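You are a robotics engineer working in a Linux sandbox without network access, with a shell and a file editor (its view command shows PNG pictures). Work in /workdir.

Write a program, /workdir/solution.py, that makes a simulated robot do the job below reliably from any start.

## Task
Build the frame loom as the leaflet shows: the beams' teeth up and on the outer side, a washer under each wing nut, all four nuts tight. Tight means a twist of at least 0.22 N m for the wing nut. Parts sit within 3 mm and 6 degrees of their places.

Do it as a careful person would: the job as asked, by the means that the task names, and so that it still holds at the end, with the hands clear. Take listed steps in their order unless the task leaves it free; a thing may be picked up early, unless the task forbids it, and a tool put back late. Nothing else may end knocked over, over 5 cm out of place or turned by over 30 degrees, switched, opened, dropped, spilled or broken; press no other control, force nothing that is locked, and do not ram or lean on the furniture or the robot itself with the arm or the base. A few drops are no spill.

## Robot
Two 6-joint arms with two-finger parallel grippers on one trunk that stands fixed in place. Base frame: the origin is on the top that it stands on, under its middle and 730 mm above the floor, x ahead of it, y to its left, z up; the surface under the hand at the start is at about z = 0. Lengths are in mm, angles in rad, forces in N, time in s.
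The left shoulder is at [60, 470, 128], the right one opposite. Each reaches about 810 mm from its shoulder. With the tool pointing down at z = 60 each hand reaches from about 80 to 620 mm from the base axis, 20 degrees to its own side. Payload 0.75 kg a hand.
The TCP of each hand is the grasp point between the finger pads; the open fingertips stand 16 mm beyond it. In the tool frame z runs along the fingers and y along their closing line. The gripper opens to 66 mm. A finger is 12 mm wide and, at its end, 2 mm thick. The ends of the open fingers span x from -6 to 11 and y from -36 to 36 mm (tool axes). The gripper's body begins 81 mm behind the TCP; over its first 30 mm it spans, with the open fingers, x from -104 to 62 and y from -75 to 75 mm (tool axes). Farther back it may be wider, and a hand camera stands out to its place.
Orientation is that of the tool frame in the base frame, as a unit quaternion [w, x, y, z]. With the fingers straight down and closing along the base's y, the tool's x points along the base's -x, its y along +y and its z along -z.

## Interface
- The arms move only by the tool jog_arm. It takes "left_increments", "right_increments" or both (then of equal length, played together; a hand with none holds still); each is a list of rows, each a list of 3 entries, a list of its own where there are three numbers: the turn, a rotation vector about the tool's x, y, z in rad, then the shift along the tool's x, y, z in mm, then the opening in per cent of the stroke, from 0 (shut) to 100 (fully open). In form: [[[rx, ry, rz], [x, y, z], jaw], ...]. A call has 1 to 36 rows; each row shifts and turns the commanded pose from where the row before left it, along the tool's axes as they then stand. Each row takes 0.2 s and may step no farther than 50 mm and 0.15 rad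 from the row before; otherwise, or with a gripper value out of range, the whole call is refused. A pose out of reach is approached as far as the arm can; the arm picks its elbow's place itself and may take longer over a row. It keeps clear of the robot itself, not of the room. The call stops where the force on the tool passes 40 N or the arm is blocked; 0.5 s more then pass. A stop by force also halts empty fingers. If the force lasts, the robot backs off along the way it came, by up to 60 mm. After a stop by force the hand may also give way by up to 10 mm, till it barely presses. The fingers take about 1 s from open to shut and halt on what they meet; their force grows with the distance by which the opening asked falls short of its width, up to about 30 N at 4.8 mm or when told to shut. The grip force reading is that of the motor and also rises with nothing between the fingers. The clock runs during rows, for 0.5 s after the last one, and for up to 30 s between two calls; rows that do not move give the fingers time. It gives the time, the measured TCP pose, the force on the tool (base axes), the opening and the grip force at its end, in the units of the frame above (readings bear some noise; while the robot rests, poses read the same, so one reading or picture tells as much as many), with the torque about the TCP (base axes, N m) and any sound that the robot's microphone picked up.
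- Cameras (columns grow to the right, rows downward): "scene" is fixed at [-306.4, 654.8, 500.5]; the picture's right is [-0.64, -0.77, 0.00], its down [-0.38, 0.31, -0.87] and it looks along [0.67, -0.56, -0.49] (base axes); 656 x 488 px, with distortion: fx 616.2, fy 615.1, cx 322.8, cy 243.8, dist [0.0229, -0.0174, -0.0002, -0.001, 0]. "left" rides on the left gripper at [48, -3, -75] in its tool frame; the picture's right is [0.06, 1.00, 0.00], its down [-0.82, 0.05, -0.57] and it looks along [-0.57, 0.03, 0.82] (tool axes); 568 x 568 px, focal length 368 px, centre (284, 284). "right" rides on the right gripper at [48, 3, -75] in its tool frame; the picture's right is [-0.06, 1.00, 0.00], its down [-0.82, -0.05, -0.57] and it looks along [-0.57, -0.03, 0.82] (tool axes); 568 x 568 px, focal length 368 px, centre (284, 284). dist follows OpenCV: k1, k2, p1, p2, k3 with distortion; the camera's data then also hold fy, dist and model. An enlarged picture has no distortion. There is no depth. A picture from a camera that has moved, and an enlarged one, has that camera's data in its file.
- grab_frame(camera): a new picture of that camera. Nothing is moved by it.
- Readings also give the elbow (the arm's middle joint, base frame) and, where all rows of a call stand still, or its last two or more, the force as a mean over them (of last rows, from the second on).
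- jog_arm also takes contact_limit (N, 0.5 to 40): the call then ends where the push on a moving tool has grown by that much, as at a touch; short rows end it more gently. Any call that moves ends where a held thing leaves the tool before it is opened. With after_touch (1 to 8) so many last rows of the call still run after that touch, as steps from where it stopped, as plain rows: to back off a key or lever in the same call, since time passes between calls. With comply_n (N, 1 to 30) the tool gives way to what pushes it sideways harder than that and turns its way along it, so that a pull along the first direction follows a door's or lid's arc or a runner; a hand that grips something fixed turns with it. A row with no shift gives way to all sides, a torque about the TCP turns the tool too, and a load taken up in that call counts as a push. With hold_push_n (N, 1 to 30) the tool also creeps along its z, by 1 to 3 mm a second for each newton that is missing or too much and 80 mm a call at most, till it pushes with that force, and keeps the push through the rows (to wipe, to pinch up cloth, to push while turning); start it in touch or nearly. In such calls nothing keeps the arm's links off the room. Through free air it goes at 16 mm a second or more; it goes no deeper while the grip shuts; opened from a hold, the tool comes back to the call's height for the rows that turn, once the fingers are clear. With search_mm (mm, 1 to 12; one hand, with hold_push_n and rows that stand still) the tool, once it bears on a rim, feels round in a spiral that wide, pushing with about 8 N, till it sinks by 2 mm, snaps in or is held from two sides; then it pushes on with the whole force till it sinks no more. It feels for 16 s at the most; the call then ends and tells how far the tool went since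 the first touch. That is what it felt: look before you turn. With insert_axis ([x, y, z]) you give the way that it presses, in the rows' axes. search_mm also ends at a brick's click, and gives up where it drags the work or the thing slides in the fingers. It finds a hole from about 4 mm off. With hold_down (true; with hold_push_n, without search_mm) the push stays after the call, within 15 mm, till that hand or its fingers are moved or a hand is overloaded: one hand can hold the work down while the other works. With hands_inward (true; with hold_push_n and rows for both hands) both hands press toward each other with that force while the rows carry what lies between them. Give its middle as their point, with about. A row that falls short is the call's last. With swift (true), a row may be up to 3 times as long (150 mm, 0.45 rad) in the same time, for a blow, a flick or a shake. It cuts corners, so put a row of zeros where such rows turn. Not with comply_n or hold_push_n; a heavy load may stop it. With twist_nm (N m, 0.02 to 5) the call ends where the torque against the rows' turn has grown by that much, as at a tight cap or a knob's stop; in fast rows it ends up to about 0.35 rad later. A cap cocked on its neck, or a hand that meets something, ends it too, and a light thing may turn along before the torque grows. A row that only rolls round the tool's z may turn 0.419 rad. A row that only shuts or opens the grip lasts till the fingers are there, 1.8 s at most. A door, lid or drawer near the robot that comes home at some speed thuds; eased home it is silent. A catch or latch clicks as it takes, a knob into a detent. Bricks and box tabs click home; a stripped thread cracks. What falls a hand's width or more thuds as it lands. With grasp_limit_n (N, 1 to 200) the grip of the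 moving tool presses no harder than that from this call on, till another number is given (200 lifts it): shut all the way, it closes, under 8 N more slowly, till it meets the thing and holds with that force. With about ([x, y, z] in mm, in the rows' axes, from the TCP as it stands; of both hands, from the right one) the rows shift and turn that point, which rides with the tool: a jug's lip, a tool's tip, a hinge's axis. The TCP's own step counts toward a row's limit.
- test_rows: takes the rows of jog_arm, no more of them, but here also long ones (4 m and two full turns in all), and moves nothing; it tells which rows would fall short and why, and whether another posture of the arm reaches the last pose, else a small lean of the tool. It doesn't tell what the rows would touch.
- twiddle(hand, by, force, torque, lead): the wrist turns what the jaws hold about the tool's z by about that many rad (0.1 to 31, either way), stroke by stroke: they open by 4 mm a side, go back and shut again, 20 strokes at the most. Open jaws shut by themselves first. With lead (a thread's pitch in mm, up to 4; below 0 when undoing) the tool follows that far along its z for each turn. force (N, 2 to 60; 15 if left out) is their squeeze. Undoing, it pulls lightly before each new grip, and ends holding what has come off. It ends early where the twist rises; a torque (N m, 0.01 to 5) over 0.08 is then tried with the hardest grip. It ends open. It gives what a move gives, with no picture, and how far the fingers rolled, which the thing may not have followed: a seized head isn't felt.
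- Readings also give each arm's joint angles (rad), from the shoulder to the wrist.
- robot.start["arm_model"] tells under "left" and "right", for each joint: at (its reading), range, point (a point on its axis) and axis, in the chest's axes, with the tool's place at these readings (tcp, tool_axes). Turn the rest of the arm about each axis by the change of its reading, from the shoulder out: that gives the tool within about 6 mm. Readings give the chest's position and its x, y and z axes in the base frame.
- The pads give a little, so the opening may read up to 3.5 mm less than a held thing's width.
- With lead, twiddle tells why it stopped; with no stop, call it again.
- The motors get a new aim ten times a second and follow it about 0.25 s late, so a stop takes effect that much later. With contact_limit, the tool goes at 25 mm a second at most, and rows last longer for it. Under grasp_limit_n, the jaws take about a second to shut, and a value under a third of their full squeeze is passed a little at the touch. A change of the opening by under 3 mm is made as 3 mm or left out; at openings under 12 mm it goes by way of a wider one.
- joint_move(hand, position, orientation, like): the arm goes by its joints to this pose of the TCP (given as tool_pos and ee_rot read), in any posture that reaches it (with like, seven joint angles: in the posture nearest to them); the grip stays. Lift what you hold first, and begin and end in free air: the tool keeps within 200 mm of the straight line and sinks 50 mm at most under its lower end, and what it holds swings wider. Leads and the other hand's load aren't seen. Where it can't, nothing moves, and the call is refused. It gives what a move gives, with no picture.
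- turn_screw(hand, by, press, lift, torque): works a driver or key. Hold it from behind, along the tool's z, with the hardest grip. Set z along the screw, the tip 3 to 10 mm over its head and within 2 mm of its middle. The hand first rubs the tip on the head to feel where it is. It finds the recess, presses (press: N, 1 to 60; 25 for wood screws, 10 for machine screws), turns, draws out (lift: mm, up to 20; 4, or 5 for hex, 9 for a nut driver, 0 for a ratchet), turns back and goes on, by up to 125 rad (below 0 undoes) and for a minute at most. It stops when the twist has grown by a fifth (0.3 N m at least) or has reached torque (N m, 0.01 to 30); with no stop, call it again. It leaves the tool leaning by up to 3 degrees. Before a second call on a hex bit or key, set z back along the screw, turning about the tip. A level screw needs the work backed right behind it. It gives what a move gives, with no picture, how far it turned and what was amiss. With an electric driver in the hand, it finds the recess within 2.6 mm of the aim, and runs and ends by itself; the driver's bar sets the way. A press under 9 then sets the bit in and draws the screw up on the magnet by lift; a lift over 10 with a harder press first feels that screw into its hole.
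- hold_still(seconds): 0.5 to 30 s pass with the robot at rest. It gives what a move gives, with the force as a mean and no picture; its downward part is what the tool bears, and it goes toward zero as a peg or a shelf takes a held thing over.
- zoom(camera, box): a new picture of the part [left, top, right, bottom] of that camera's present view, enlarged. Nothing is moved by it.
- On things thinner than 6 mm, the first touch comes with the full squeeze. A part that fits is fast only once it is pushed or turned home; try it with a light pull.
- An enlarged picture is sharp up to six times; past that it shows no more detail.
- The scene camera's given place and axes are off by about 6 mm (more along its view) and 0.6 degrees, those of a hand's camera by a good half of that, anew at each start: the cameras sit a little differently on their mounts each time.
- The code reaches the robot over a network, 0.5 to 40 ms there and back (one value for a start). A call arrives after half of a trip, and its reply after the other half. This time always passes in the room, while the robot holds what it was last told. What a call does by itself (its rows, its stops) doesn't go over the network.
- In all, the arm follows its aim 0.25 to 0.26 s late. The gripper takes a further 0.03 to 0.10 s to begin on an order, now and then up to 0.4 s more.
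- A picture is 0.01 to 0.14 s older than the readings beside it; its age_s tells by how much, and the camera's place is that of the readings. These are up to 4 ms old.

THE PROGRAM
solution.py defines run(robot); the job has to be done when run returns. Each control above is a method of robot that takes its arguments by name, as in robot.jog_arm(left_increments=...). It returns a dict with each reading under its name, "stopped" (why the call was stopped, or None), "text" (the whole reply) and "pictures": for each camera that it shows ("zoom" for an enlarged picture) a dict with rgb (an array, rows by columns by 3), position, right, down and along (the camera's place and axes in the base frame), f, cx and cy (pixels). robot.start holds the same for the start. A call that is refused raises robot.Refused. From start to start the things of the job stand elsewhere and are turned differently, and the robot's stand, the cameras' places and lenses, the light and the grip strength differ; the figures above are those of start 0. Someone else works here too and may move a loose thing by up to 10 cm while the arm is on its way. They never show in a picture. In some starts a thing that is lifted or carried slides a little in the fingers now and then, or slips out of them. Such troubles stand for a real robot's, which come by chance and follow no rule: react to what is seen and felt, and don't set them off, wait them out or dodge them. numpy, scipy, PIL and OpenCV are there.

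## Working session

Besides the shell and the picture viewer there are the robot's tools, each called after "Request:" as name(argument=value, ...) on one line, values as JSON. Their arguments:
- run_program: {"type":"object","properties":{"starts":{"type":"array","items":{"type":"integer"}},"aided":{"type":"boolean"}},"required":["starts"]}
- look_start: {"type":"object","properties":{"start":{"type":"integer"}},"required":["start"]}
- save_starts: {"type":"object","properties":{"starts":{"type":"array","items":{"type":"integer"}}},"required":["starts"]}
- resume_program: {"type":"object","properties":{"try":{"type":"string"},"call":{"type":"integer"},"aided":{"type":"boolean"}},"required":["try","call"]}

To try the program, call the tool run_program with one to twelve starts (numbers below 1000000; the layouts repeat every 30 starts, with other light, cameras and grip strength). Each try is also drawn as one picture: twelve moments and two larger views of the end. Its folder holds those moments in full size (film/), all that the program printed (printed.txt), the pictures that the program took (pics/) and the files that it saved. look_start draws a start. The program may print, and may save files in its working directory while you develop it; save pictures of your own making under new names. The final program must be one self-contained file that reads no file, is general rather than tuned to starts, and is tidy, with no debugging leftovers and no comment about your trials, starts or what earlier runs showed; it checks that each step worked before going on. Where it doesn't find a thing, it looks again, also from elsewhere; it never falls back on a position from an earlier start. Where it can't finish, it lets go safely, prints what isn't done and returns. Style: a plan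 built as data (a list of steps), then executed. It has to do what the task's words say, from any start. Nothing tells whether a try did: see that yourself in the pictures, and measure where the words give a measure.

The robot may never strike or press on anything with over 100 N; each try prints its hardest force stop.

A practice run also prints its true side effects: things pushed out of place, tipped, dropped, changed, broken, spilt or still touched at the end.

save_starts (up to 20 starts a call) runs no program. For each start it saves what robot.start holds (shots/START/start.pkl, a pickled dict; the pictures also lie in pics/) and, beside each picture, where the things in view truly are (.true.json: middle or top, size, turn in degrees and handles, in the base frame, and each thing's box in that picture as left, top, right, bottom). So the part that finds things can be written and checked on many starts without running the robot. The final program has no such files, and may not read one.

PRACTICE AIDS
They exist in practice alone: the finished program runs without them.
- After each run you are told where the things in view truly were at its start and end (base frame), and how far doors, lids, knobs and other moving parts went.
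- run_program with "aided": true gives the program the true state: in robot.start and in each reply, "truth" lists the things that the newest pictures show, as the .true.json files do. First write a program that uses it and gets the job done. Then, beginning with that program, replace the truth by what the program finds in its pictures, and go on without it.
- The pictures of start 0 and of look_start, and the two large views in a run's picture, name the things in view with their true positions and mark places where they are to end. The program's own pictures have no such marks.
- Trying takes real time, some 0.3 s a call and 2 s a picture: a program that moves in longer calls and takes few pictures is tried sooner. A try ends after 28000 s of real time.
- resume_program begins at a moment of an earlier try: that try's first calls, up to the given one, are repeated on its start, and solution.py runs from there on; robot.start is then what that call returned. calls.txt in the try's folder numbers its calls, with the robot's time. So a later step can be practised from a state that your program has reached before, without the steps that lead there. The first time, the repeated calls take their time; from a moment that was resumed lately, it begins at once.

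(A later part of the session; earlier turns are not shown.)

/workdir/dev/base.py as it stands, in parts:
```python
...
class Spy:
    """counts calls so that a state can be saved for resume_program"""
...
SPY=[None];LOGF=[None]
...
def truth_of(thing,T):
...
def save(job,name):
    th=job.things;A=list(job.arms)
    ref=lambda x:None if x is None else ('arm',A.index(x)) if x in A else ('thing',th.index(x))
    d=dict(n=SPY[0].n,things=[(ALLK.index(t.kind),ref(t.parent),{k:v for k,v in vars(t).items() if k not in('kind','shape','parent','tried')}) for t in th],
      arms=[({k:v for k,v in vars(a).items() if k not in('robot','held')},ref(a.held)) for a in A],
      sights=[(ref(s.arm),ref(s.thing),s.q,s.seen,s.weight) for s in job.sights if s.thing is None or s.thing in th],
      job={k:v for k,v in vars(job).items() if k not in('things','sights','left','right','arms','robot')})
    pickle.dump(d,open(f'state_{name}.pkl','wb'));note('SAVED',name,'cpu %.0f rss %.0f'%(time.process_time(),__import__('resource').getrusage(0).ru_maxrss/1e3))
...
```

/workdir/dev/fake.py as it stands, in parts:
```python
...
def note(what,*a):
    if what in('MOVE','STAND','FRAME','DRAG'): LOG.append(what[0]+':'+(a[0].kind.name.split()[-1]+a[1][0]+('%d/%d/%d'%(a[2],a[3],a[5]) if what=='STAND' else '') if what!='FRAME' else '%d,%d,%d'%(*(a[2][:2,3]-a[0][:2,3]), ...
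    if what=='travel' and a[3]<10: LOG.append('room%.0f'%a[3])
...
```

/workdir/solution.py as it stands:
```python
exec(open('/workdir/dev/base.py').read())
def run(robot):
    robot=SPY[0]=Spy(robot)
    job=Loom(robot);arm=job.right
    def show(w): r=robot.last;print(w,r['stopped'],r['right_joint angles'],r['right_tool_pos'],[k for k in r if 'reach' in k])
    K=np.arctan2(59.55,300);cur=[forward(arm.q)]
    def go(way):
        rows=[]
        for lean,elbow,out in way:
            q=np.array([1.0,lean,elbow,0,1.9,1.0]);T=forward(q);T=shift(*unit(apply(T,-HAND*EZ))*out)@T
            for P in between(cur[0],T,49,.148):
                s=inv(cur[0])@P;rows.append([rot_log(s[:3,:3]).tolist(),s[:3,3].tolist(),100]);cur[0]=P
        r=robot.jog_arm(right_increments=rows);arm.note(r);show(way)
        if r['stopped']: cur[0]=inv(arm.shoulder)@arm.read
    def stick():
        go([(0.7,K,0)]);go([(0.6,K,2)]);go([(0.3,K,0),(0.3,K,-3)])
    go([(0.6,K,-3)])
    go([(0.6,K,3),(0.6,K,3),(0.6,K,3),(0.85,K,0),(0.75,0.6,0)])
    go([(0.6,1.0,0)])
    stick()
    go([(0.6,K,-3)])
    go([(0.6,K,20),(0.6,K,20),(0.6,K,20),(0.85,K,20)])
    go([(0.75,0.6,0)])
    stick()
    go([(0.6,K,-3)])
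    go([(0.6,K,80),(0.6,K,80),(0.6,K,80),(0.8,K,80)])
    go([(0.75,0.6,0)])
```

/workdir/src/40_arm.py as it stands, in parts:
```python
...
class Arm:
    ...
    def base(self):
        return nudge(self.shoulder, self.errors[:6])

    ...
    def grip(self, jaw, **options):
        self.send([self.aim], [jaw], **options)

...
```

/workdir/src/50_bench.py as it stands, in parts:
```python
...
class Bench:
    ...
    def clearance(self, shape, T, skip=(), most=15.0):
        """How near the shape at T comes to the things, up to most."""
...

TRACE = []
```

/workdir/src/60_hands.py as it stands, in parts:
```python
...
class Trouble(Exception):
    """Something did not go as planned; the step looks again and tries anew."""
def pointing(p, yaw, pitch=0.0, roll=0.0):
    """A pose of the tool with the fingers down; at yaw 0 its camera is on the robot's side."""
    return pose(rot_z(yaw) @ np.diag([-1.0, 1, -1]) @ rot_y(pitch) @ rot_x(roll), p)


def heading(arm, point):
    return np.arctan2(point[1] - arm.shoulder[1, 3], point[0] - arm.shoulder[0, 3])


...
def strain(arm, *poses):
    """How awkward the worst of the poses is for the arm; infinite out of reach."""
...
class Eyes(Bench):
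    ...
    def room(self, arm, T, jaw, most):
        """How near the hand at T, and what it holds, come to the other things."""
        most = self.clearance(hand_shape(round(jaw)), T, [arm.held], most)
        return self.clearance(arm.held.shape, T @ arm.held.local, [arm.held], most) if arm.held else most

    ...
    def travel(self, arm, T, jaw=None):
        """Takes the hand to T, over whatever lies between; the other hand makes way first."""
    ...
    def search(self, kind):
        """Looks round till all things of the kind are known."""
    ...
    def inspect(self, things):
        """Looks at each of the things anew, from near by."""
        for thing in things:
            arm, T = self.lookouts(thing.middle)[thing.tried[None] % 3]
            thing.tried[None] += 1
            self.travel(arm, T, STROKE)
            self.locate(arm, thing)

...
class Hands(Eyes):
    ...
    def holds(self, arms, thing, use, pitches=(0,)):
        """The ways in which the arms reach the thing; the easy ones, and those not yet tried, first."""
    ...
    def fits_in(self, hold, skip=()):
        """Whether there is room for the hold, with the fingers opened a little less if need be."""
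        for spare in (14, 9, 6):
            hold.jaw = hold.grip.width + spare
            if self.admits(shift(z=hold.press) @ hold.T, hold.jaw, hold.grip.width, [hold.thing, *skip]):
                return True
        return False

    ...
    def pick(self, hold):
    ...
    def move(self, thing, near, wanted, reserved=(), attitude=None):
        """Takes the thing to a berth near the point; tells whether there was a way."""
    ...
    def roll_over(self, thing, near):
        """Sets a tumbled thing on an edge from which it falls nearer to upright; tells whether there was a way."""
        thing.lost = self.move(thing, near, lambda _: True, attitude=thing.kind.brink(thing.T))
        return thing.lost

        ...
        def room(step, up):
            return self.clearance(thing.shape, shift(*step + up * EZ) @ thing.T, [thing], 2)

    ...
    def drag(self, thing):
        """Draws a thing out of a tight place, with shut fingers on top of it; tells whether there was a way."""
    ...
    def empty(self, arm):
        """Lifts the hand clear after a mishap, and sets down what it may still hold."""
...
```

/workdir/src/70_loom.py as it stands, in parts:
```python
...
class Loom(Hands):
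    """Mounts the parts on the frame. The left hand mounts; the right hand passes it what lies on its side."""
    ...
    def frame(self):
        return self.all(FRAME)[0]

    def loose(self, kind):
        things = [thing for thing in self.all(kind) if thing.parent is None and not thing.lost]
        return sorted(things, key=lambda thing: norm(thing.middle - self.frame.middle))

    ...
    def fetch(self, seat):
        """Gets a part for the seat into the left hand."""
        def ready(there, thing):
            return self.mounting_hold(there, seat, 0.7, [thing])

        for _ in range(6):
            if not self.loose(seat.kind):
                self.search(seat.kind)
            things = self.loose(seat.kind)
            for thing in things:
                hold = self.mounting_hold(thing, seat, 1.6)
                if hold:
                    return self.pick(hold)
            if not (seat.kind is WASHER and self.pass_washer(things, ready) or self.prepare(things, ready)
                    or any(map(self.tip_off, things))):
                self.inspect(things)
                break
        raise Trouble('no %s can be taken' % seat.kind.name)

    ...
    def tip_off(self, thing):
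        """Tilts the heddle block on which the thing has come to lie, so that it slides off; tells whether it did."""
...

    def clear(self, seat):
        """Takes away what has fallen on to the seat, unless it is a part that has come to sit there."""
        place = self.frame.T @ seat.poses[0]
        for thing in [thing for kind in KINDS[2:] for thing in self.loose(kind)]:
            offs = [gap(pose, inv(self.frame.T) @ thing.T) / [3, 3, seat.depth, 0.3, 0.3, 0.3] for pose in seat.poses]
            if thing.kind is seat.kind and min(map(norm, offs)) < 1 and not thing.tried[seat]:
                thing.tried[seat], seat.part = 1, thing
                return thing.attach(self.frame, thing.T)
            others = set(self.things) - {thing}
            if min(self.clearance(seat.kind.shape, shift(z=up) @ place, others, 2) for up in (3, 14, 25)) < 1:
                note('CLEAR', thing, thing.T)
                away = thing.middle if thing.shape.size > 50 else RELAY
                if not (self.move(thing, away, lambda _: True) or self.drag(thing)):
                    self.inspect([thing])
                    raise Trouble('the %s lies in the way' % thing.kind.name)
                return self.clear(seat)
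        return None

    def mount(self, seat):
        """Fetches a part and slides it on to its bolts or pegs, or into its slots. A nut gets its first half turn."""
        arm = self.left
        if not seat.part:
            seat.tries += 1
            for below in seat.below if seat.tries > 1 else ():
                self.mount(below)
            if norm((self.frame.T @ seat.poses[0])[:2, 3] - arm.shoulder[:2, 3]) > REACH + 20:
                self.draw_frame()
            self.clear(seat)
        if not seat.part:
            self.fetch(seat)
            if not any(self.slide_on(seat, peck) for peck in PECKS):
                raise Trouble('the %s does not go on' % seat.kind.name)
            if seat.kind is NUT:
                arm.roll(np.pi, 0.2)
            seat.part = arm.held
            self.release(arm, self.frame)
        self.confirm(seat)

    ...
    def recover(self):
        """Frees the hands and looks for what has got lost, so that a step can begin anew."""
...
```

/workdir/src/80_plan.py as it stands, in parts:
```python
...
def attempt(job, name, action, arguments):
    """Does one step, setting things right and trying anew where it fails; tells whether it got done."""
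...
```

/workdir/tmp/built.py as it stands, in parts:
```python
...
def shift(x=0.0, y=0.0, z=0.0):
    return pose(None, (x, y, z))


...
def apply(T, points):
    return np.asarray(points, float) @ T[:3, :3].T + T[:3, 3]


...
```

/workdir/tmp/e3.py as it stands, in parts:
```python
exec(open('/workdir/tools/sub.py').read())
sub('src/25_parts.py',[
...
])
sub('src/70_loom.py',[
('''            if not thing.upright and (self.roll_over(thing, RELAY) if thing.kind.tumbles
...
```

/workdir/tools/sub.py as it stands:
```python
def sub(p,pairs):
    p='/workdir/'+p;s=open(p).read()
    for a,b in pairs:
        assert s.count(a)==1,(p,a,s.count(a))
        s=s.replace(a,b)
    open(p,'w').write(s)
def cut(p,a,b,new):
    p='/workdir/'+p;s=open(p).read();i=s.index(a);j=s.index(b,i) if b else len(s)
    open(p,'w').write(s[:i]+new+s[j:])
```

```bash
cd /workdir && cat > tmp/e4.py <<'EOF'
exec(open('/workdir/tools/sub.py').read())
cut('src/70_loom.py','    def clear(self, seat):','    def mount(self, seat):','''    def obstacles(self, seat):
        """The loose things that lie in the way of a part to this seat."""
        way = [shift(z=up) @ self.frame.T @ seat.poses[0] for up in (3, 14, 25)]
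        return [thing for kind in KINDS[2:] for thing in self.loose(kind)
                if any(self.clearance(seat.kind.shape, T, set(self.things) - {thing}, 2) < 1 for T in way)]

    def clear(self, seat):
        """Takes other things off the seat; a part of the right kind that has fallen into it may stay."""
        for thing in self.obstacles(seat):
            local = inv(self.frame.T) @ thing.T
            if thing.kind is not seat.kind:
                note('CLEAR', thing, thing.T)
                if not self.move(thing, thing.middle if thing.shape.size > 50 else RELAY, lambda _: True):
                    self.drag(thing)
                    self.inspect([thing])
                if thing in self.obstacles(seat):
                    raise Trouble('the %s lies in the way' % thing.kind.name)
            elif any(norm(gap(place, local) / [3, 3, seat.depth, 0.3, 0.3, 0.3]) < 1 for place in seat.poses):
                thing.tried[seat] += 1
                if thing.tried[seat] == 1:
                    seat.part, thing.parent, thing.local = thing, self.frame, local

''')
sub('src/70_loom.py',[('''            things = self.loose(seat.kind)
            for thing in things:
                hold = self.mounting_hold''','''            things = [thing for thing in self.obstacles(seat) if thing.kind is seat.kind] or self.loose(seat.kind)
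            for thing in things:
                hold = self.mounting_hold''')])
EOF
python3 tmp/e4.py; (python3 dev/fake.py 0 1 2 3 4 5 6 7 & python3 dev/fake.py 8 9 10 11 12 13 14 15 & python3 dev/fake.py 16 17 18 19 20 21 22 23 & python3 dev/fake.py 24 25 26 27 28 29 44 48; wait) 2>&1 | sort -n | cut -c1-220; nproc
```

```text
0 14s 490 F:-50,130,0 M:beaml F:-50,130,0 p p p p S:nutr36/22/3 S:nutr36/22/4 S:nutr-36/15/1 S:nutr36/22/3 M:blockr
1 13s 454 F:-50,80,0 M:blockl F:-50,80,0 M:beaml p p p p S:nutl-36/15/1 S:nutr-36/22/3 S:nutr36/22/4
2 19s 551 F:-80,100,0 M:blockl F:-80,100,0 M:stickl F:-80,100,0 M:blockl p p p p S:nutr36/22/4 S:nutr36/22/3 S:nutr-36/15/1 M:nutr S:nutr-36/22/4 M:blockr
3 14s 492 F:-70,40,-12 M:blockl F:-70,40,-12 M:stickl F:-70,40,-12 p p p p S:nutr36/15/1 S:nutr36/22/4 S:nutr36/22/4 S:nutr-36/22/4
4 15s 507 F:-60,50,-12 M:stickl F:-60,50,-12 M:blockr p p p p S:nutr-36/22/4 S:nutr36/22/3 S:nutr36/15/1 S:nutr-36/22/3 M:blockr
5 19s 531 F:-50,80,0 M:beaml F:-50,80,0 M:blockr p p p p S:nutr36/22/4 S:nutr-36/22/4 S:nutr36/15/1 M:nutl S:nutr-36/15/1 M:blockr
6 20s 520 F:-70,30,24 M:blockr p p p p S:nutl-36/22/3 M:nutr S:nutr36/16/1 S:nutr36/22/3 S:nutr36/22/3 M:blockr
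7 11s 473 F:-60,80,0 M:beaml F:-60,80,0 p p p p S:nutl-36/15/1 S:nutr-36/22/3 S:nutr-36/22/4 S:nutr-36/22/4
8 18s 492 F:-60,100,0 M:blockr p p p p S:nutr-36/22/4 S:nutr36/22/4 M:nutr S:nutr-36/22/3 M:stickl M:blockr
9 15s 470 F:-70,100,0 M:beaml F:-70,100,0 M:stickl F:-70,100,0 M:nutl F:-70,100,0 p p p p S:nutl36/15/1 S:nutr-36/22/4 S:nutr-36/15/1
10 17s 468 F:-70,80,-12 M:stickl F:-70,80,-12 M:nutl F:-70,80,-12 p p p p S:nutr-36/22/3 S:nutr36/22/3 M:nutl S:nutr-36/22/3
11 15s 500 F:-70,80,-12 M:blockr p p p p S:nutr-36/22/4 S:nutr36/22/3 S:nutr-36/22/3 S:nutr36/22/4 M:blockr
12 17s 510 F:-70,70,-12 M:stickl F:-70,70,-12 p p p p S:nutr29/22/1 S:nutr36/16/1 S:nutr36/22/4 M:nutr S:nutr36/16/1 M:blockr
13 18s 529 F:-70,90,-12 M:stickl F:-70,90,-12 M:blockr p p p p S:nutr36/22/4 S:nutr-36/22/4 S:nutr-36/15/1 M:nutl S:nutr-36/22/4 M:blockr
14 13s 470 F:-60,0,-12 M:blockl F:-60,0,-12 p p p S:nutl-36/22/4 S:nutr-36/22/4 S:nutr36/22/4 S:nutr36/15/1 M:blockl
15 13s 511 F:-10,10,12 M:blockr p p p p S:nutr-36/22/3 S:nutr-36/22/4 S:nutr36/22/4 D:nutr S:nutr-36/22/3 M:blockr
16 18s 508 F:-60,0,12 M:stickl F:-60,0,12 p p p p S:nutr36/22/3 S:nutr-36/22/3 S:nutr36/22/4 D:nutr S:nutr-29/22/1 M:blockl
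17 21s 509 F:-130,20,24 M:blockl F:-130,20,24 M:stickl F:-130,20,24 p p p p S:nutl-36/15/1 S:nutr36/22/3 S:nutr36/22/4 M:nutr S:nutr36/15/1
18 15s 492 F:-50,120,0 M:beaml F:-50,120,0 M:blockl F:-50,120,0 p p p p S:nutl-36/22/4 S:nutr-36/22/3 S:nutr-36/22/4 S:nutr-29/22/1
19 17s 544 F:-70,70,-12 M:beaml F:-70,70,-12 M:blockr p p p p S:nutr36/22/4 S:nutr36/22/4 M:nutr S:nutl-36/22/4 M:nutr S:nutr36/22/3 M:blockr
20 14s 491 F:-50,110,0 M:stickl F:-50,110,0 p p p p S:nutr36/22/4 S:nutl-36/22/3 S:nutr-36/22/4 S:nutr36/22/3 M:blockl
21 14s 494 F:-80,80,-12 M:stickl F:-80,80,-12 M:beaml M:blockr p p p p S:nutr36/22/3 S:nutr36/22/3 S:nutr-36/22/4 M:blockr
22 16s 528 F:-60,100,-12 M:nutl F:-60,100,-12 p p p p S:nutl36/22/4 S:nutr36/22/3 S:nutr36/22/3 M:nutr S:nutr36/22/4 M:blockl M:blockr
23 12s 494 F:-40,30,0 M:blockr p p p p S:nutl-36/22/3 S:nutr-29/22/1 S:nutr-36/22/3 S:nutr36/22/3 M:blockr
24 15s 533 F:-70,90,-12 M:nutl F:-70,90,-12 M:blockr p p p p S:nutr36/22/3 S:nutl-36/22/3 S:nutr36/15/1 S:nutr36/22/3 M:stickl M:blockr
25 18s 567 F:-90,110,-12 M:blockl F:-90,110,-12 M:nutl F:-90,110,-12 M:blockl p p p p S:nutr29/22/1 S:nutr36/15/1 S:nutr36/15/1 M:nutr S:nutr-36/22/3 M:stickl M:blockr
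26 13s 494 F:-70,70,-12 M:nutl F:-70,70,-12 p p p p S:nutl36/22/3 S:nutr36/22/4 S:nutr-36/22/4 S:nutr36/22/4 M:blockr
27 14s 491 F:-60,110,0 M:beaml F:-60,110,0 p p p p S:nutr-29/22/1 S:nutl-36/15/1 S:nutr-36/22/4 S:nutr36/15/1 M:blockr
28 15s 493 F:-80,80,-12 M:stickl F:-80,80,-12 p p p p S:nutr36/22/3 S:nutr36/22/4 S:nutr36/16/1 S:nutr-36/22/3 M:blockr
29 15s 545 F:-50,110,0 M:barl F:-50,110,0 M:stickl F:-50,110,0 M:nutl F:-50,110,0 p p p p S:nutl36/22/4 S:nutl-36/22/3 S:nutr-36/22/3 S:nutr36/15/1 M:blockl M:blockr
44 13s 470 F:-60,0,-12 M:blockl F:-60,0,-12 p p p S:nutl-36/22/4 S:nutr-36/22/4 S:nutr36/22/4 S:nutr36/15/1 M:blockl
48 15s 492 F:-50,120,0 M:beaml F:-50,120,0 M:blockl F:-50,120,0 p p p p S:nutl-36/22/4 S:nutr-36/22/3 S:nutr-36/22/4 S:nutr-29/22/1
2
```

```bash
cd /workdir && cat > dev/wdrop.py <<'EOF'
exec(open('/workdir/dev/base.py').read())
KIND=WASHER;CALLS=640
def run(robot):
    rng=np.random.default_rng(int(abs(robot.start['left_tool_pos'][0]*1000+robot.start['right_tool_pos'][1]*10)))
    robot=SPY[0]=Spy(robot)
    job=Loom(robot);job.done=0;attempt(job,'survey',job.survey,[]);save(job,'0');B=dict(t=None,n=0)
    def cycle():
        if B['t'] is None or B['t'].lost and B['t'].tried['search']>=2:
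            if B['t']: note('GIVEUP',B['t'],B['t'].T,truth_of(B['t'],B['t'].T))
            B['t']=job.loose(KIND)[0]
        t=B['t']
        for _ in range(4):
            if t.lost: job.search(KIND)
            if t.lost: raise Trouble('lost')
            hs=[h for h in job.holds(job.arms,t,MOVING,(0,-20,20)) if h.cost<2 and job.fits_in(h)] if t.upright else []
            if hs: break
            note('PREP',t,t.T)
            if not (not t.upright and job.roll_over(t,RELAY) or job.drag(t) or job.tip_off(t)):
                job.inspect([t]);raise Trouble('no way')
        h=hs[0];job.pick(h);arm=h.arm
        for _ in range(200):
            o=rng.choice([x for x in job.things if x.kind in KINDS and x is not t]+job.all(BOARD)*3+job.all(FRAME)*3+job.all(BLOCK))
            p=apply(o.T,o.shape.skin[rng.integers(len(o.shape.skin))])+rng.normal(0,7,3);p[2]=rng.uniform(62,100)
            T=pointing(p,heading(arm,p)+rng.uniform(-2,2),rng.uniform(-.3,.3))
            if 130<p[0]<480 and -280<p[1]<480 and strain(arm,T)<1.2 and job.room(arm,T,40,10)>=10: break
        else: T=shift(z=60)@arm.T
        job.travel(arm,T);note('CHAOS',t,t.T);arm.grip(34);B['n']+=1
        job.empty(arm);save(job,str(B['n']));job.recover()
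    while robot.n<CALLS and job.loose(KIND):
        t0=B['n'];note('STEP')
        for i in range(6):
            try:
                if i: job.recover()
                cycle();break
            except (Trouble,Stopped) as e: note('TROUBLE',e)
            if robot.n>CALLS: break
        else:
            note('STUCK',B['t'].T,truth_of(B['t'],B['t'].T));B['t'].parent=job.frame;B['t'].local=inv(job.frame.T)@B['t'].local;B['t']=None
EOF
cp dev/wdrop.py solution.py
```

```text
(no output)
```

Request:
run_program(starts=[48,42,45,51,52,53,54,55], aided=true)

```text
start 48: the simulator could not run this start; take another

start 42: the simulator could not run this start; take another

start 45: the simulator could not run this start; take another

start 51: the program ran to its end; ended at 1060 s after 656 calls; force stops 2, the hardest at 53 N; side effects: none; picture: runs/039_start51/film.png
truly, at the start (base frame, mm): loom frame middle [395.0, 104.0, 23.0], turned -90.0 degrees; warp beam middle [332.0, 307.0, 12.0], turned -86.0 degrees; warp beam middle [526.0, 363.0, 12.0], turned -91.0 degrees; washer middle [320.0, -108.0, 17.0], turned 78.0 degrees; washer middle [363.0, -117.0, 17.0], turned 78.0 degrees; washer middle [406.0, -126.0, 17.0], turned 78.0 degrees; washer middle [449.0, -135.0, 17.0], turned 78.0 degrees; heddle block middle [377.0, -284.0, 20.0], turned 7.0 degrees; heddle block middle [126.0, -145.0, 20.0], turned -90.0 degrees; heddle bar middle [389.0, 424.0, 12.0], turned -81.0 degrees; lease stick middle [162.0, 56.0, 5.0], turned -61.0 degrees; wing nut middle [254.0, -108.0, 7.0], turned -99.0 degrees; wing nut middle [209.0, -83.0, 7.0], turned 150.0 degrees; wing nut middle [507.0, -268.0, 7.0], turned -115.0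 degrees; wing nut middle [552.0, -154.0, 7.0], turned -115.0 degrees; parts board middle [378.0, -153.0, 8.0], turned -102.0 degrees
truly, at the end (base frame, mm): loom frame middle [396.0, 105.0, 23.0], turned -90.0 degrees; warp beam middle [336.0, 306.0, 12.0], turned -86.0 degrees; warp beam middle [526.0, 363.0, 12.0], turned -91.0 degrees; washer middle [327.0, -108.0, 15.0], turned 77.0 degrees; washer middle [429.0, 340.0, 1.0], turned -82.0 degrees; washer middle [238.0, -95.0, 1.0], turned -63.0 degrees; washer middle [455.0, -138.0, 16.0], turned 75.0 degrees; heddle block middle [377.0, -286.0, 20.0], turned 5.0 degrees; heddle block middle [126.0, -145.0, 20.0], turned -90.0 degrees; heddle bar middle [389.0, 424.0, 12.0], turned -81.0 degrees; lease stick middle [162.0, 56.0, 5.0], turned -61.0 degrees; wing nut middle [254.0, -106.0, 7.0], turned -100.0 degrees; wing nut middle [211.0, -84.0, 7.0], turned 150.0 degrees; wing nut middle [507.0, -268.0, 7.0], turned -115.0 degrees; wing nut middle [552.0, -154.0, 7.0], turned -115.0 degrees; parts board middle [377.0, -157.0, 8.0], turned -103.0 degrees
truly, parts that move: kit box left lid wing turns from 90 (shut) to 0 (open) degrees: 0 at the start, 0 to 0 on the way, 0 at the end; kit box lid flap turns from 90 (shut) to 0 (open) degrees: 0 at the start, 0 to 0 on the way, 0 at the end

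start 52: the simulator could not run this start; take another

start 53: the simulator could not run this start; take another

start 54: the simulator could not run this start; take another

start 55: the simulator could not run this start; take another
```

```bash
cd /workdir; ls -d runs/039*; for r in runs/039*; do echo $r; ls $r | tr '\n' ' '; tail -2 $r/log.txt 2>/dev/null; done; df -h /workdir /tmp | cat; free -m; du -sh runs; ps aux --sort=-rss | head -5
```

```text
runs/039_start42
runs/039_start45
runs/039_start48
runs/039_start51
runs/039_start52
runs/039_start53
runs/039_start54
runs/039_start55
runs/039_start42
fits log.txt pics printed.txt solution.py state_0.pkl state_1.pkl state_2.pkl state_3.pkl state_4.pkl state_5.pkl state_6.pkl state_7.pkl state_8.pkl state_9.pkl 459 t688 grip error (-0.0 1.6 -5.2|-0.3 0.1 0.1)
460 t691 opening 15.80 18
runs/039_start45
fits log.txt pics printed.txt solution.py state_0.pkl state_1.pkl state_2.pkl state_3.pkl state_4.pkl 528 t865 travel left (189.0 205.0 312.0|158.4 -56.2 35.1) room 14.00 1
535 t872 travel left (176.0 109.0 295.0|25.5 -163.2 3.4) room 14.00 1
runs/039_start48
fits log.txt pics printed.txt solution.py state_0.pkl state_1.pkl state_2.pkl 222 t314 doubt wing nut 0.57 0.63 0.75
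226 t314 travel left (326.0 377.0 341.0|-172.2 -8.6 -46.1) room 14.00 1
runs/039_start51
calls.txt film film.png fits log.txt pics printed.txt solution.py state_0.pkl state_1.pkl state_2.pkl state_3.pkl state_4.pkl state_5.pkl state_6.pkl state_7.pkl state_8.pkl state_9.pkl 655 t1059 doubt washer 0.66 0.28 0.89
656 t1059 found washer (242.5 -95.8 -1.7|-0.3 0.5 66.6) 0.96 0.93 131 False [12.20 1.44 -4.03] TRUE off [-4.53 0.81 1.88] tilt 180
runs/039_start52
fits log.txt pics printed.txt solution.py state_0.pkl state_1.pkl 221 t309 travel right (260.0 -470.0 230.0|0.0 180.0 0.0) room 14.00 1
222 t321 travel left (433.0 257.0 311.0|170.2 -7.1 53.7) room 14.00 1
runs/039_start53
fits log.txt pics printed.txt solution.py state_0.pkl state_1.pkl state_2.pkl state_3.pkl state_4.pkl 583 t919 fit washer share 0.07 firm 0.03 18 [-0.75 -0.10 0.25 -0.94 -0.13 0.00]
585 t920 doubt warp beam 0.63 0.58 0.71
runs/039_start54
fits log.txt pics printed.txt solution.py state_0.pkl state_1.pkl state_2.pkl 337 t434 travel left (176.0 109.0 295.0|25.6 -163.2 3.4) room 14.00 1
340 t456 doubt wing nut 0.74 0.59 0.93
runs/039_start55
fits log.txt pics printed.txt solution.py state_0.pkl state_1.pkl state_2.pkl state_3.pkl state_4.pkl 419 t652 DRAG washer right [431.32 -199.37 -1.00] [-17.32 -10.00 0.00]
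419 t652 travel right (431.0 -196.2 60.8|133.9 -120.3 0.0) room 14.00 1
Filesystem      Size  Used Avail Use% Mounted on
/dev/vda        252G  7.3G   74G   9% /
/dev/vda        252G  7.3G   74G   9% /
               total        used        free      shared  buff/cache   available
Mem:            3984         375        3544          13         308        3609
Swap:              0           0           0
5.8G	runs
USER       PID %CPU %MEM    VSZ   RSS TTY      STAT START   TIME COMMAND
root         1  0.5  0.3  67256 14316 ?        S<Ll 12:45   3:14 /process_api --firecracker-init --addr 0.0.0.0:2024 --max-ws-buffer-size 32768 --block-local-connections --log-vsock-port 5002 --control-vsock-port 5001 --listen-vsock-port 2024 --tcp-readiness-only --auth-required
agent     9753  0.0  0.1   7112  4208 ?        R    22:40   0:00 ps aux --sort=-rss
agent      444  0.0  0.0   6088  3308 ?        Ss   12:45   0:00 bash /dev/fd/3
```

```bash
cd /workdir && ls -l --time-style=full-iso runs/039*/log.txt | awk '{print $7,$9}'; for r in runs/039*; do grep SAVED $r/log.txt | tail -1; tail -c 300 $r/printed.txt; done; grep SAVED runs/032_start3[01]/log.txt | tail -2; dmesg 2>/dev/null | tail -5; ls runs/039_start53/pics | wc -l
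```

```text
22:20:57.596498660 runs/039_start42/log.txt
22:30:27.480519489 runs/039_start45/log.txt
21:52:55.360437176 runs/039_start48/log.txt
22:39:14.852538764 runs/039_start51/log.txt
21:53:11.072437750 runs/039_start52/log.txt
22:30:37.247467094 runs/039_start53/log.txt
22:10:59.880476814 runs/039_start54/log.txt
22:20:40.120498021 runs/039_start55/log.txt
445 t663 SAVED 9 cpu 206 rss 941
432 t696 SAVED 4 cpu 230 rss 531
130 t203 SAVED 2 cpu 11 rss 200
652 t1055 SAVED 9 cpu 385 rss 1534
105 t163 SAVED 1 cpu 8 rss 200
558 t870 SAVED 4 cpu 270 rss 1299
124 t180 SAVED 2 cpu 9 rss 200
409 t639 SAVED 4 cpu 219 rss 546
runs/032_start31/log.txt:1208 t1639 SAVED 14 cpu 32 rss 193
runs/032_start31/log.txt:1241 t1675 SAVED 15 cpu 32 rss 193
376
```

```bash
cd /workdir && sed -i 's/^TRACE = \[\]/TRACE = __import__("collections").deque(maxlen=0)/' src/50_bench.py && echo "TRACE=[]" >> dev/rp.py && for r in 42 51 53; do echo == $r; grep -E "CHAOS|found|TROUBLE|PREP|DRAG|MOVE|GIVEUP|STUCK|opening|fit washer" runs/039_start$r/log.txt | sed 's/ t[0-9]* / /' | cut -c1-150 | head -48; done
```

```text
== 42
93 fit washer share 1.00 firm 1.00 271 [0.41 1.79 -0.18 -0.01 0.41 0.00]
99 opening 17.00 18
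101 CHAOS washer (232.3 -187.4 65.1|-7.4 -7.7 82.4)
109 found washer (235.0 -145.9 -1.6|-0.4 0.9 55.4) 0.92 0.86 126 False [3.21 41.10 -3.08] TRUE off [-0.96 -1.09 1.77] tilt 0
112 fit washer share 0.95 firm 0.91 255 [-0.12 0.50 0.07 0.09 -0.07 -0.00]
118 opening 15.80 18
120 CHAOS washer (156.6 -87.2 63.9|-12.7 2.6 155.9)
129 found washer (143.3 -69.6 -0.4|-0.2 0.6 43.5) 0.96 0.95 137 False [-14.58 17.44 -1.93] TRUE off [-1.26 -0.43 0.56] tilt 180
132 fit washer share 0.91 firm 0.87 247 [-0.00 0.65 0.02 -0.03 0.04 -0.00]
138 opening 17.00 18
140 CHAOS washer (197.6 -181.4 55.9|3.9 -2.1 74.4)
148 found washer (198.0 -182.8 -1.5|-0.2 0.6 45.3) 0.98 0.97 141 False [0.87 -0.42 -2.13] TRUE off [-1.97 -1.22 1.69] tilt 180
151 fit washer share 0.96 firm 0.96 256 [-0.34 -0.61 0.01 -0.06 -0.09 0.00]
157 opening 16.00 18
160 CHAOS washer (336.9 -144.9 51.5|-2.7 -11.5 156.4)
171 found washer (330.4 -134.8 -1.9|-0.4 0.7 58.5) 0.93 0.88 136 False [-5.69 11.17 -3.12] TRUE off [-1.37 -1.19 2.06] tilt 0
174 fit washer share 1.00 firm 1.00 270 [0.23 0.12 -0.02 0.06 -0.06 -0.00]
180 opening 15.80 18
182 CHAOS washer (436.7 -211.5 70.1|-8.5 -11.9 47.9)
190 found washer (423.6 -223.7 -2.1|-0.1 0.4 22.1) 0.99 0.99 144 False [-15.02 -12.40 -4.34] TRUE off [-1.61 -2.31 2.26] tilt 180
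193 fit washer share 1.00 firm 1.00 267 [-0.65 1.23 0.01 -0.14 -0.04 0.00]
199 opening 15.80 18
201 CHAOS washer (231.9 -197.5 80.7|11.2 -2.8 39.5)
209 found washer (233.3 -208.1 22.7|-0.5 0.9 60.5) 1.00 1.00 128 False [2.46 -10.42 20.90] TRUE off [-1.29 -0.88 1.53] tilt 0
209 PREP washer (233.3 -208.1 22.7|-0.5 0.9 60.5)
218 opening 31.20 32
235 found washer (204.5 -212.3 -1.1|-0.2 0.6 43.8) 0.96 0.93 138 False [-28.77 -4.17 -23.79] 
238 fit washer share 1.00 firm 0.99 269 [0.47 0.07 -0.13 -0.08 0.22 -0.00]
244 opening 15.80 18
246 CHAOS washer (359.8 -259.4 60.9|5.5 9.3 -2.4)
257 found washer (446.0 -112.3 17.9|0.6 0.5 -106.5) 0.95 0.93 83 True [85.25 146.53 16.24] TRUE off [-0.02 -0.72 -1.71] tilt 0
257 PREP washer (446.0 -112.3 17.9|0.0 0.0 -87.9)
257 DRAG washer right [446.02 -112.28 18.71] [20.00 0.00 0.00]
260 fit washer share 1.00 firm 1.00 186 [0.96 1.83 -2.14 0.02 1.16 3.27]
270 fit washer share 0.20 firm 0.14 49 [0.10 -3.62 1.24 0.65 -0.01 -0.58]
273 found washer (451.3 -109.0 14.6|0.0 1.2 -3.3) 1.00 1.00 102 False [-14.74 3.23 -3.34] TRUE off [-1.30 -2.96 1.63] tilt 0
273 TROUBLE the washer is not where it was
276 PREP washer (451.3 -109.0 14.6|0.0 0.0 -87.9)
280 fit washer share 0.96 firm 0.93 24 [0.00 -2.63 0.00 0.01 0.01 -0.00]
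286 TROUBLE the washer is not where it was
319 found washer (452.2 -109.2 10.5|-1.7 0.5 145.4) 1.00 1.00 104 True [0.89 -0.15 -4.11] TRUE off [-2.16 -2.82 5.74] tilt 0
319 PREP washer (452.2 -109.2 10.5|-1.7 0.5 145.4)
323 fit washer share 0.00 firm 0.00 0 [0.00 0.00 0.00 0.00 0.00 0.00]
329 TROUBLE the washer is not where it was
334 found washer (450.3 -109.9 15.6|0.2 0.6 -39.6) 0.91 0.85 81 False [-1.84 -0.72 5.11] TRUE off [-0.34 -2.09 0.63] tilt 0
334 PREP washer (450.3 -109.9 15.6|0.0 0.0 -87.9)
334 DRAG washer right [450.34 -109.91 16.37] [-19.95 1.40 0.00]
338 fit washer share 1.00 firm 1.00 191 [0.55 1.18 0.07 0.03 -0.01 -0.00]
== 51
93 fit washer share 1.00 firm 1.00 268 [0.19 1.08 -0.03 -0.10 -0.07 0.00]
99 opening 16.90 18
101 CHAOS washer (319.9 -63.1 80.0|14.5 5.1 39.3)
109 found washer (321.1 -63.2 -0.2|-0.3 0.4 77.4) 0.92 0.87 132 False [2.86 -1.38 -2.54] TRUE off [-4.08 0.19 0.35] tilt 180
112 fit washer share 0.97 firm 0.95 261 [-0.08 0.35 0.13 0.24 -0.04 -0.00]
118 opening 0.00 18
120 TROUBLE the fingers missed the washer
127 fit washer share 1.00 firm 1.00 267 [2.12 -0.14 -0.07 0.24 0.04 -0.00]
133 opening 15.80 18
135 CHAOS washer (393.9 -260.0 79.8|9.5 7.7 -98.5)
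142 found wing nut (518.2 -274.2 7.0|51.2 -90.5 -89.8) 1.00 1.00 28 False [7.30 -9.32 -3.68] TRUE off [-3.43 1.73 -0.02] tilt 90
143 found washer (394.1 -262.5 -2.1|-0.2 0.6 28.2) 0.95 0.93 135 False [0.83 -1.77 -3.75] TRUE off [-4.09 0.50 2.30] tilt 180
147 fit washer share 1.00 firm 0.99 264 [-0.31 0.57 0.08 0.08 -0.02 -0.00]
153 opening 0.00 18
155 TROUBLE the fingers missed the washer
162 fit washer share 0.15 firm 0.15 36 [0.64 1.15 0.00 -0.03 0.00 -0.00]
165 found washer (392.5 -266.4 -0.3|0.2 0.7 -30.9) 0.91 0.90 159 False [-1.28 -4.47 1.71] TRUE off [-3.51 0.41 0.50] tilt 180
165 TROUBLE the washer is not where it was
168 PREP washer (392.5 -266.4 -0.3|0.2 0.7 -30.9)
168 DRAG washer right [392.51 -266.41 0.50] [17.32 10.00 0.00]
172 fit washer share 0.96 firm 0.93 216 [-0.12 -0.05 -0.04 0.06 0.04 -0.00]
184 fit washer share 1.00 firm 1.00 266 [-3.41 -0.05 -0.11 -0.29 0.11 0.00]
190 opening 15.80 18
192 CHAOS washer (411.1 -104.4 79.3|-3.4 1.7 -120.1)
201 found washer (411.0 -105.3 7.5|0.3 0.4 -68.8) 0.84 0.76 107 False [-0.97 -1.59 6.97] TRUE off [-3.96 1.33 0.74] tilt 180
201 PREP washer (411.0 -105.3 7.5|0.3 0.4 -68.8)
201 DRAG washer right [410.96 -105.33 8.26] [10.00 17.32 0.00]
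205 fit washer share 0.96 firm 0.92 209 [0.39 1.52 -0.04 -0.03 0.07 0.00]
215 fit washer share 0.06 firm 0.06 15 [-0.73 0.36 0.00 0.00 -0.00 -0.00]
218 found washer (414.4 -88.8 4.8|-22.4 27.7 75.8) 0.93 0.91 167 True [-6.54 -0.81 -2.70] TRUE off [-3.50 0.38 -0.43] tilt 148
218 TROUBLE the washer is not where it was
224 fit washer share 0.98 firm 0.95 214 [0.17 -0.15 -0.11 0.50 0.30 -0.20]
230 opening 0.00 18
232 TROUBLE the fingers missed the washer
279 found washer (324.6 -111.6 15.7|0.1 0.0 -150.2) 1.00 1.00 92 False [-89.98 -22.63 11.08] TRUE off [-3.60 0.58 0.47] tilt 0
279 PREP washer (324.6 -111.6 15.7|0.0 0.0 -101.9)
279 DRAG washer right [324.60 -111.58 16.53] [20.00 0.00 0.00]
282 fit washer share 1.00 firm 1.00 188 [0.46 0.21 -0.06 -0.09 0.22 0.00]
292 fit washer share 0.20 firm 0.16 53 [-0.95 1.78 -0.00 -0.00 -0.00 -0.00]
295 found washer (332.0 -108.9 14.6|-32.0 40.4 72.0) 0.97 0.97 190 True [9.21 0.47 -1.37] TRUE off [-4.14 0.34 -0.16] tilt 48
296 found washer (419.4 -85.1 -0.4|0.2 0.5 -43.4) 1.00 1.00 121 False [74.82 26.53 -16.16] TRUE off [-4.43 0.06 0.63] tilt 180
296 TROUBLE the washer is not where it was
302 fit washer share 0.99 firm 0.99 267 [-0.73 -0.20 -0.03 0.14 -0.06 -0.00]
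308 opening 15.80 18
310 CHAOS washer (320.3 -18.9 80.7|-3.7 -3.5 25.2)
319 found washer (317.7 -9.8 19.7|0.5 0.6 -78.9) 0.84 0.76 110 False [-2.62 10.08 18.85] TRUE off [-3.74 0.84 0.53] tilt 0
322 fit washer share 0.79 firm 0.64 192 [0.56 -0.19 0.01 -0.23 -0.08 0.00]
328 opening 15.60 18
== 53
93 fit washer share 1.00 firm 1.00 267 [0.86 0.84 -0.08 -0.03 -0.16 -0.00]
99 opening 16.90 18
101 CHAOS washer (444.4 -122.8 74.6|1.9 5.6 141.9)
154 found washer (443.6 -122.8 2.7|10.6 3.3 -144.7) 0.98 0.98 113 True [-2.72 -1.38 2.02] TRUE off [1.54 1.91 -2.45] tilt 0
157 fit washer share 0.96 firm 0.95 223 [0.35 -0.28 -3.49 -4.83 7.73 2.78]
157 TROUBLE there is no room to take the washer
160 PREP washer (443.9 -123.1 -0.8|-1.2 0.6 -142.3)
160 DRAG washer right [443.92 -123.13 -0.03] [-0.00 -20.00 0.00]
163 fit washer share 0.99 firm 0.99 261 [0.58 0.65 -2.67 0.56 -0.58 -1.24]
173 fit washer share 0.09 firm 0.07 21 [0.51 -1.63 -2.09 -1.54 -0.74 -1.28]
176 found washer (443.0 -132.6 -1.9|-0.0 0.1 0.9) 0.99 0.99 194 False [-0.88 10.52 -1.87] TRUE off [-0.03 1.61 2.07] tilt 0
176 TROUBLE the washer is not where it was
182 fit washer share 0.99 firm 0.98 232 [0.27 -0.10 0.09 0.02 -0.06 0.00]
188 opening 15.90 18
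190 CHAOS washer (168.6 -151.9 76.7|-14.7 0.3 167.4)
198 found washer (165.9 -151.1 8.7|-0.1 3.1 4.0) 0.94 0.90 142 True [-2.72 0.76 7.16] TRUE off [0.08 2.07 0.49] tilt 0
198 PREP washer (165.9 -151.1 8.7|-0.1 3.1 4.0)
198 DRAG washer right [165.92 -151.07 9.51] [-10.00 17.32 0.00]
201 fit washer share 0.85 firm 0.76 176 [0.53 0.60 -0.31 0.48 0.69 0.21]
213 fit washer share 0.74 firm 0.70 130 [2.15 -2.24 -4.33 -20.34 -14.87 4.00]
213 TROUBLE the washer does not lie as it seemed to
219 fit washer share 0.76 firm 0.70 172 [0.26 0.28 0.14 0.21 0.35 -0.06]
222 TROUBLE stopped in row 7 (right hand): the force on the tool passed its limit at 41 N (the readings are from after the stop); the commanded pose i
230 fit washer share 0.07 firm 0.08 18 [-1.10 1.23 -1.60 -0.02 -0.44 0.13]
232 found heddle block (188.7 -125.3 10.4|34.5 -106.3 -106.6) 0.84 0.84 118 False [1.33 14.93 10.65] TRUE off [0.06 2.11 -0.47] tilt 90
233 found washer (155.5 -128.6 -1.3|0.1 1.8 -6.3) 0.81 0.70 146 False [-2.82 7.12 -5.81] TRUE off [-1.49 2.59 1.49] tilt 0
233 TROUBLE the washer is not where it was
236 PREP washer (155.5 -128.6 -1.3|0.1 1.8 -6.3)
236 DRAG washer right [155.49 -128.59 -0.49] [-10.00 17.32 0.00]
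239 fit washer share 0.84 firm 0.75 205 [-0.41 1.06 -0.09 -0.10 0.46 -0.00]
249 fit washer share 0.18 firm 0.15 49 [-0.52 -0.14 -0.01 0.01 0.05 -0.00]
252 found washer (151.1 -110.9 -1.5|0.1 0.0 -160.6) 1.00 1.00 188 False [5.60 0.35 -1.46] TRUE off [-1.07 1.92 1.66] tilt 0
252 TROUBLE the washer is not where it was
255 PREP washer (151.1 -110.9 -1.5|0.1 0.0 -160.6)
255 DRAG washer right [151.07 -110.92 -0.66] [-17.32 10.00 0.00]
258 fit washer share 0.85 firm 0.74 165 [1.30 0.25 -0.04 0.08 0.18 0.00]
268 fit washer share 0.11 firm 0.13 29 [0.59 1.22 0.00 0.00 0.01 -0.00]
271 found washer (139.8 -102.8 0.6|-0.1 1.0 6.6) 0.87 0.82 185 False [6.08 -1.89 0.57] TRUE off [0.16 1.81 -0.37] tilt 0
271 TROUBLE the washer is not where it was
277 fit washer share 1.00 firm 1.00 263 [-0.73 -0.33 0.00 0.02 0.11 0.00]
283 opening 15.60 18
285 CHAOS washer (313.3 -155.3 77.1|1.0 -22.8 3.3)
293 found washer (314.2 -155.6 6.4|-0.3 0.7 48.0) 0.96 0.95 124 False [-2.61 1.04 2.77] TRUE off [-0.24 1.58 1.82] tilt 0
293 PREP washer (314.2 -155.6 6.4|-0.3 0.7 48.0)
293 DRAG washer right [314.24 -155.58 7.18] [-10.00 -17.32 0.00]
296 fit washer share 1.00 firm 1.00 227 [-0.17 0.30 -0.01 0.08 -0.06 -0.00]
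306 fit washer share 0.08 firm 0.05 18 [-0.58 2.72 -0.00 -0.00 0.00 -0.00]
309 found washer (311.4 -158.5 7.0|1.3 1.7 -76.3) 1.00 0.99 235 True [7.16 14.40 7.00] TRUE off [0.60 1.53 1.20] tilt 0
```

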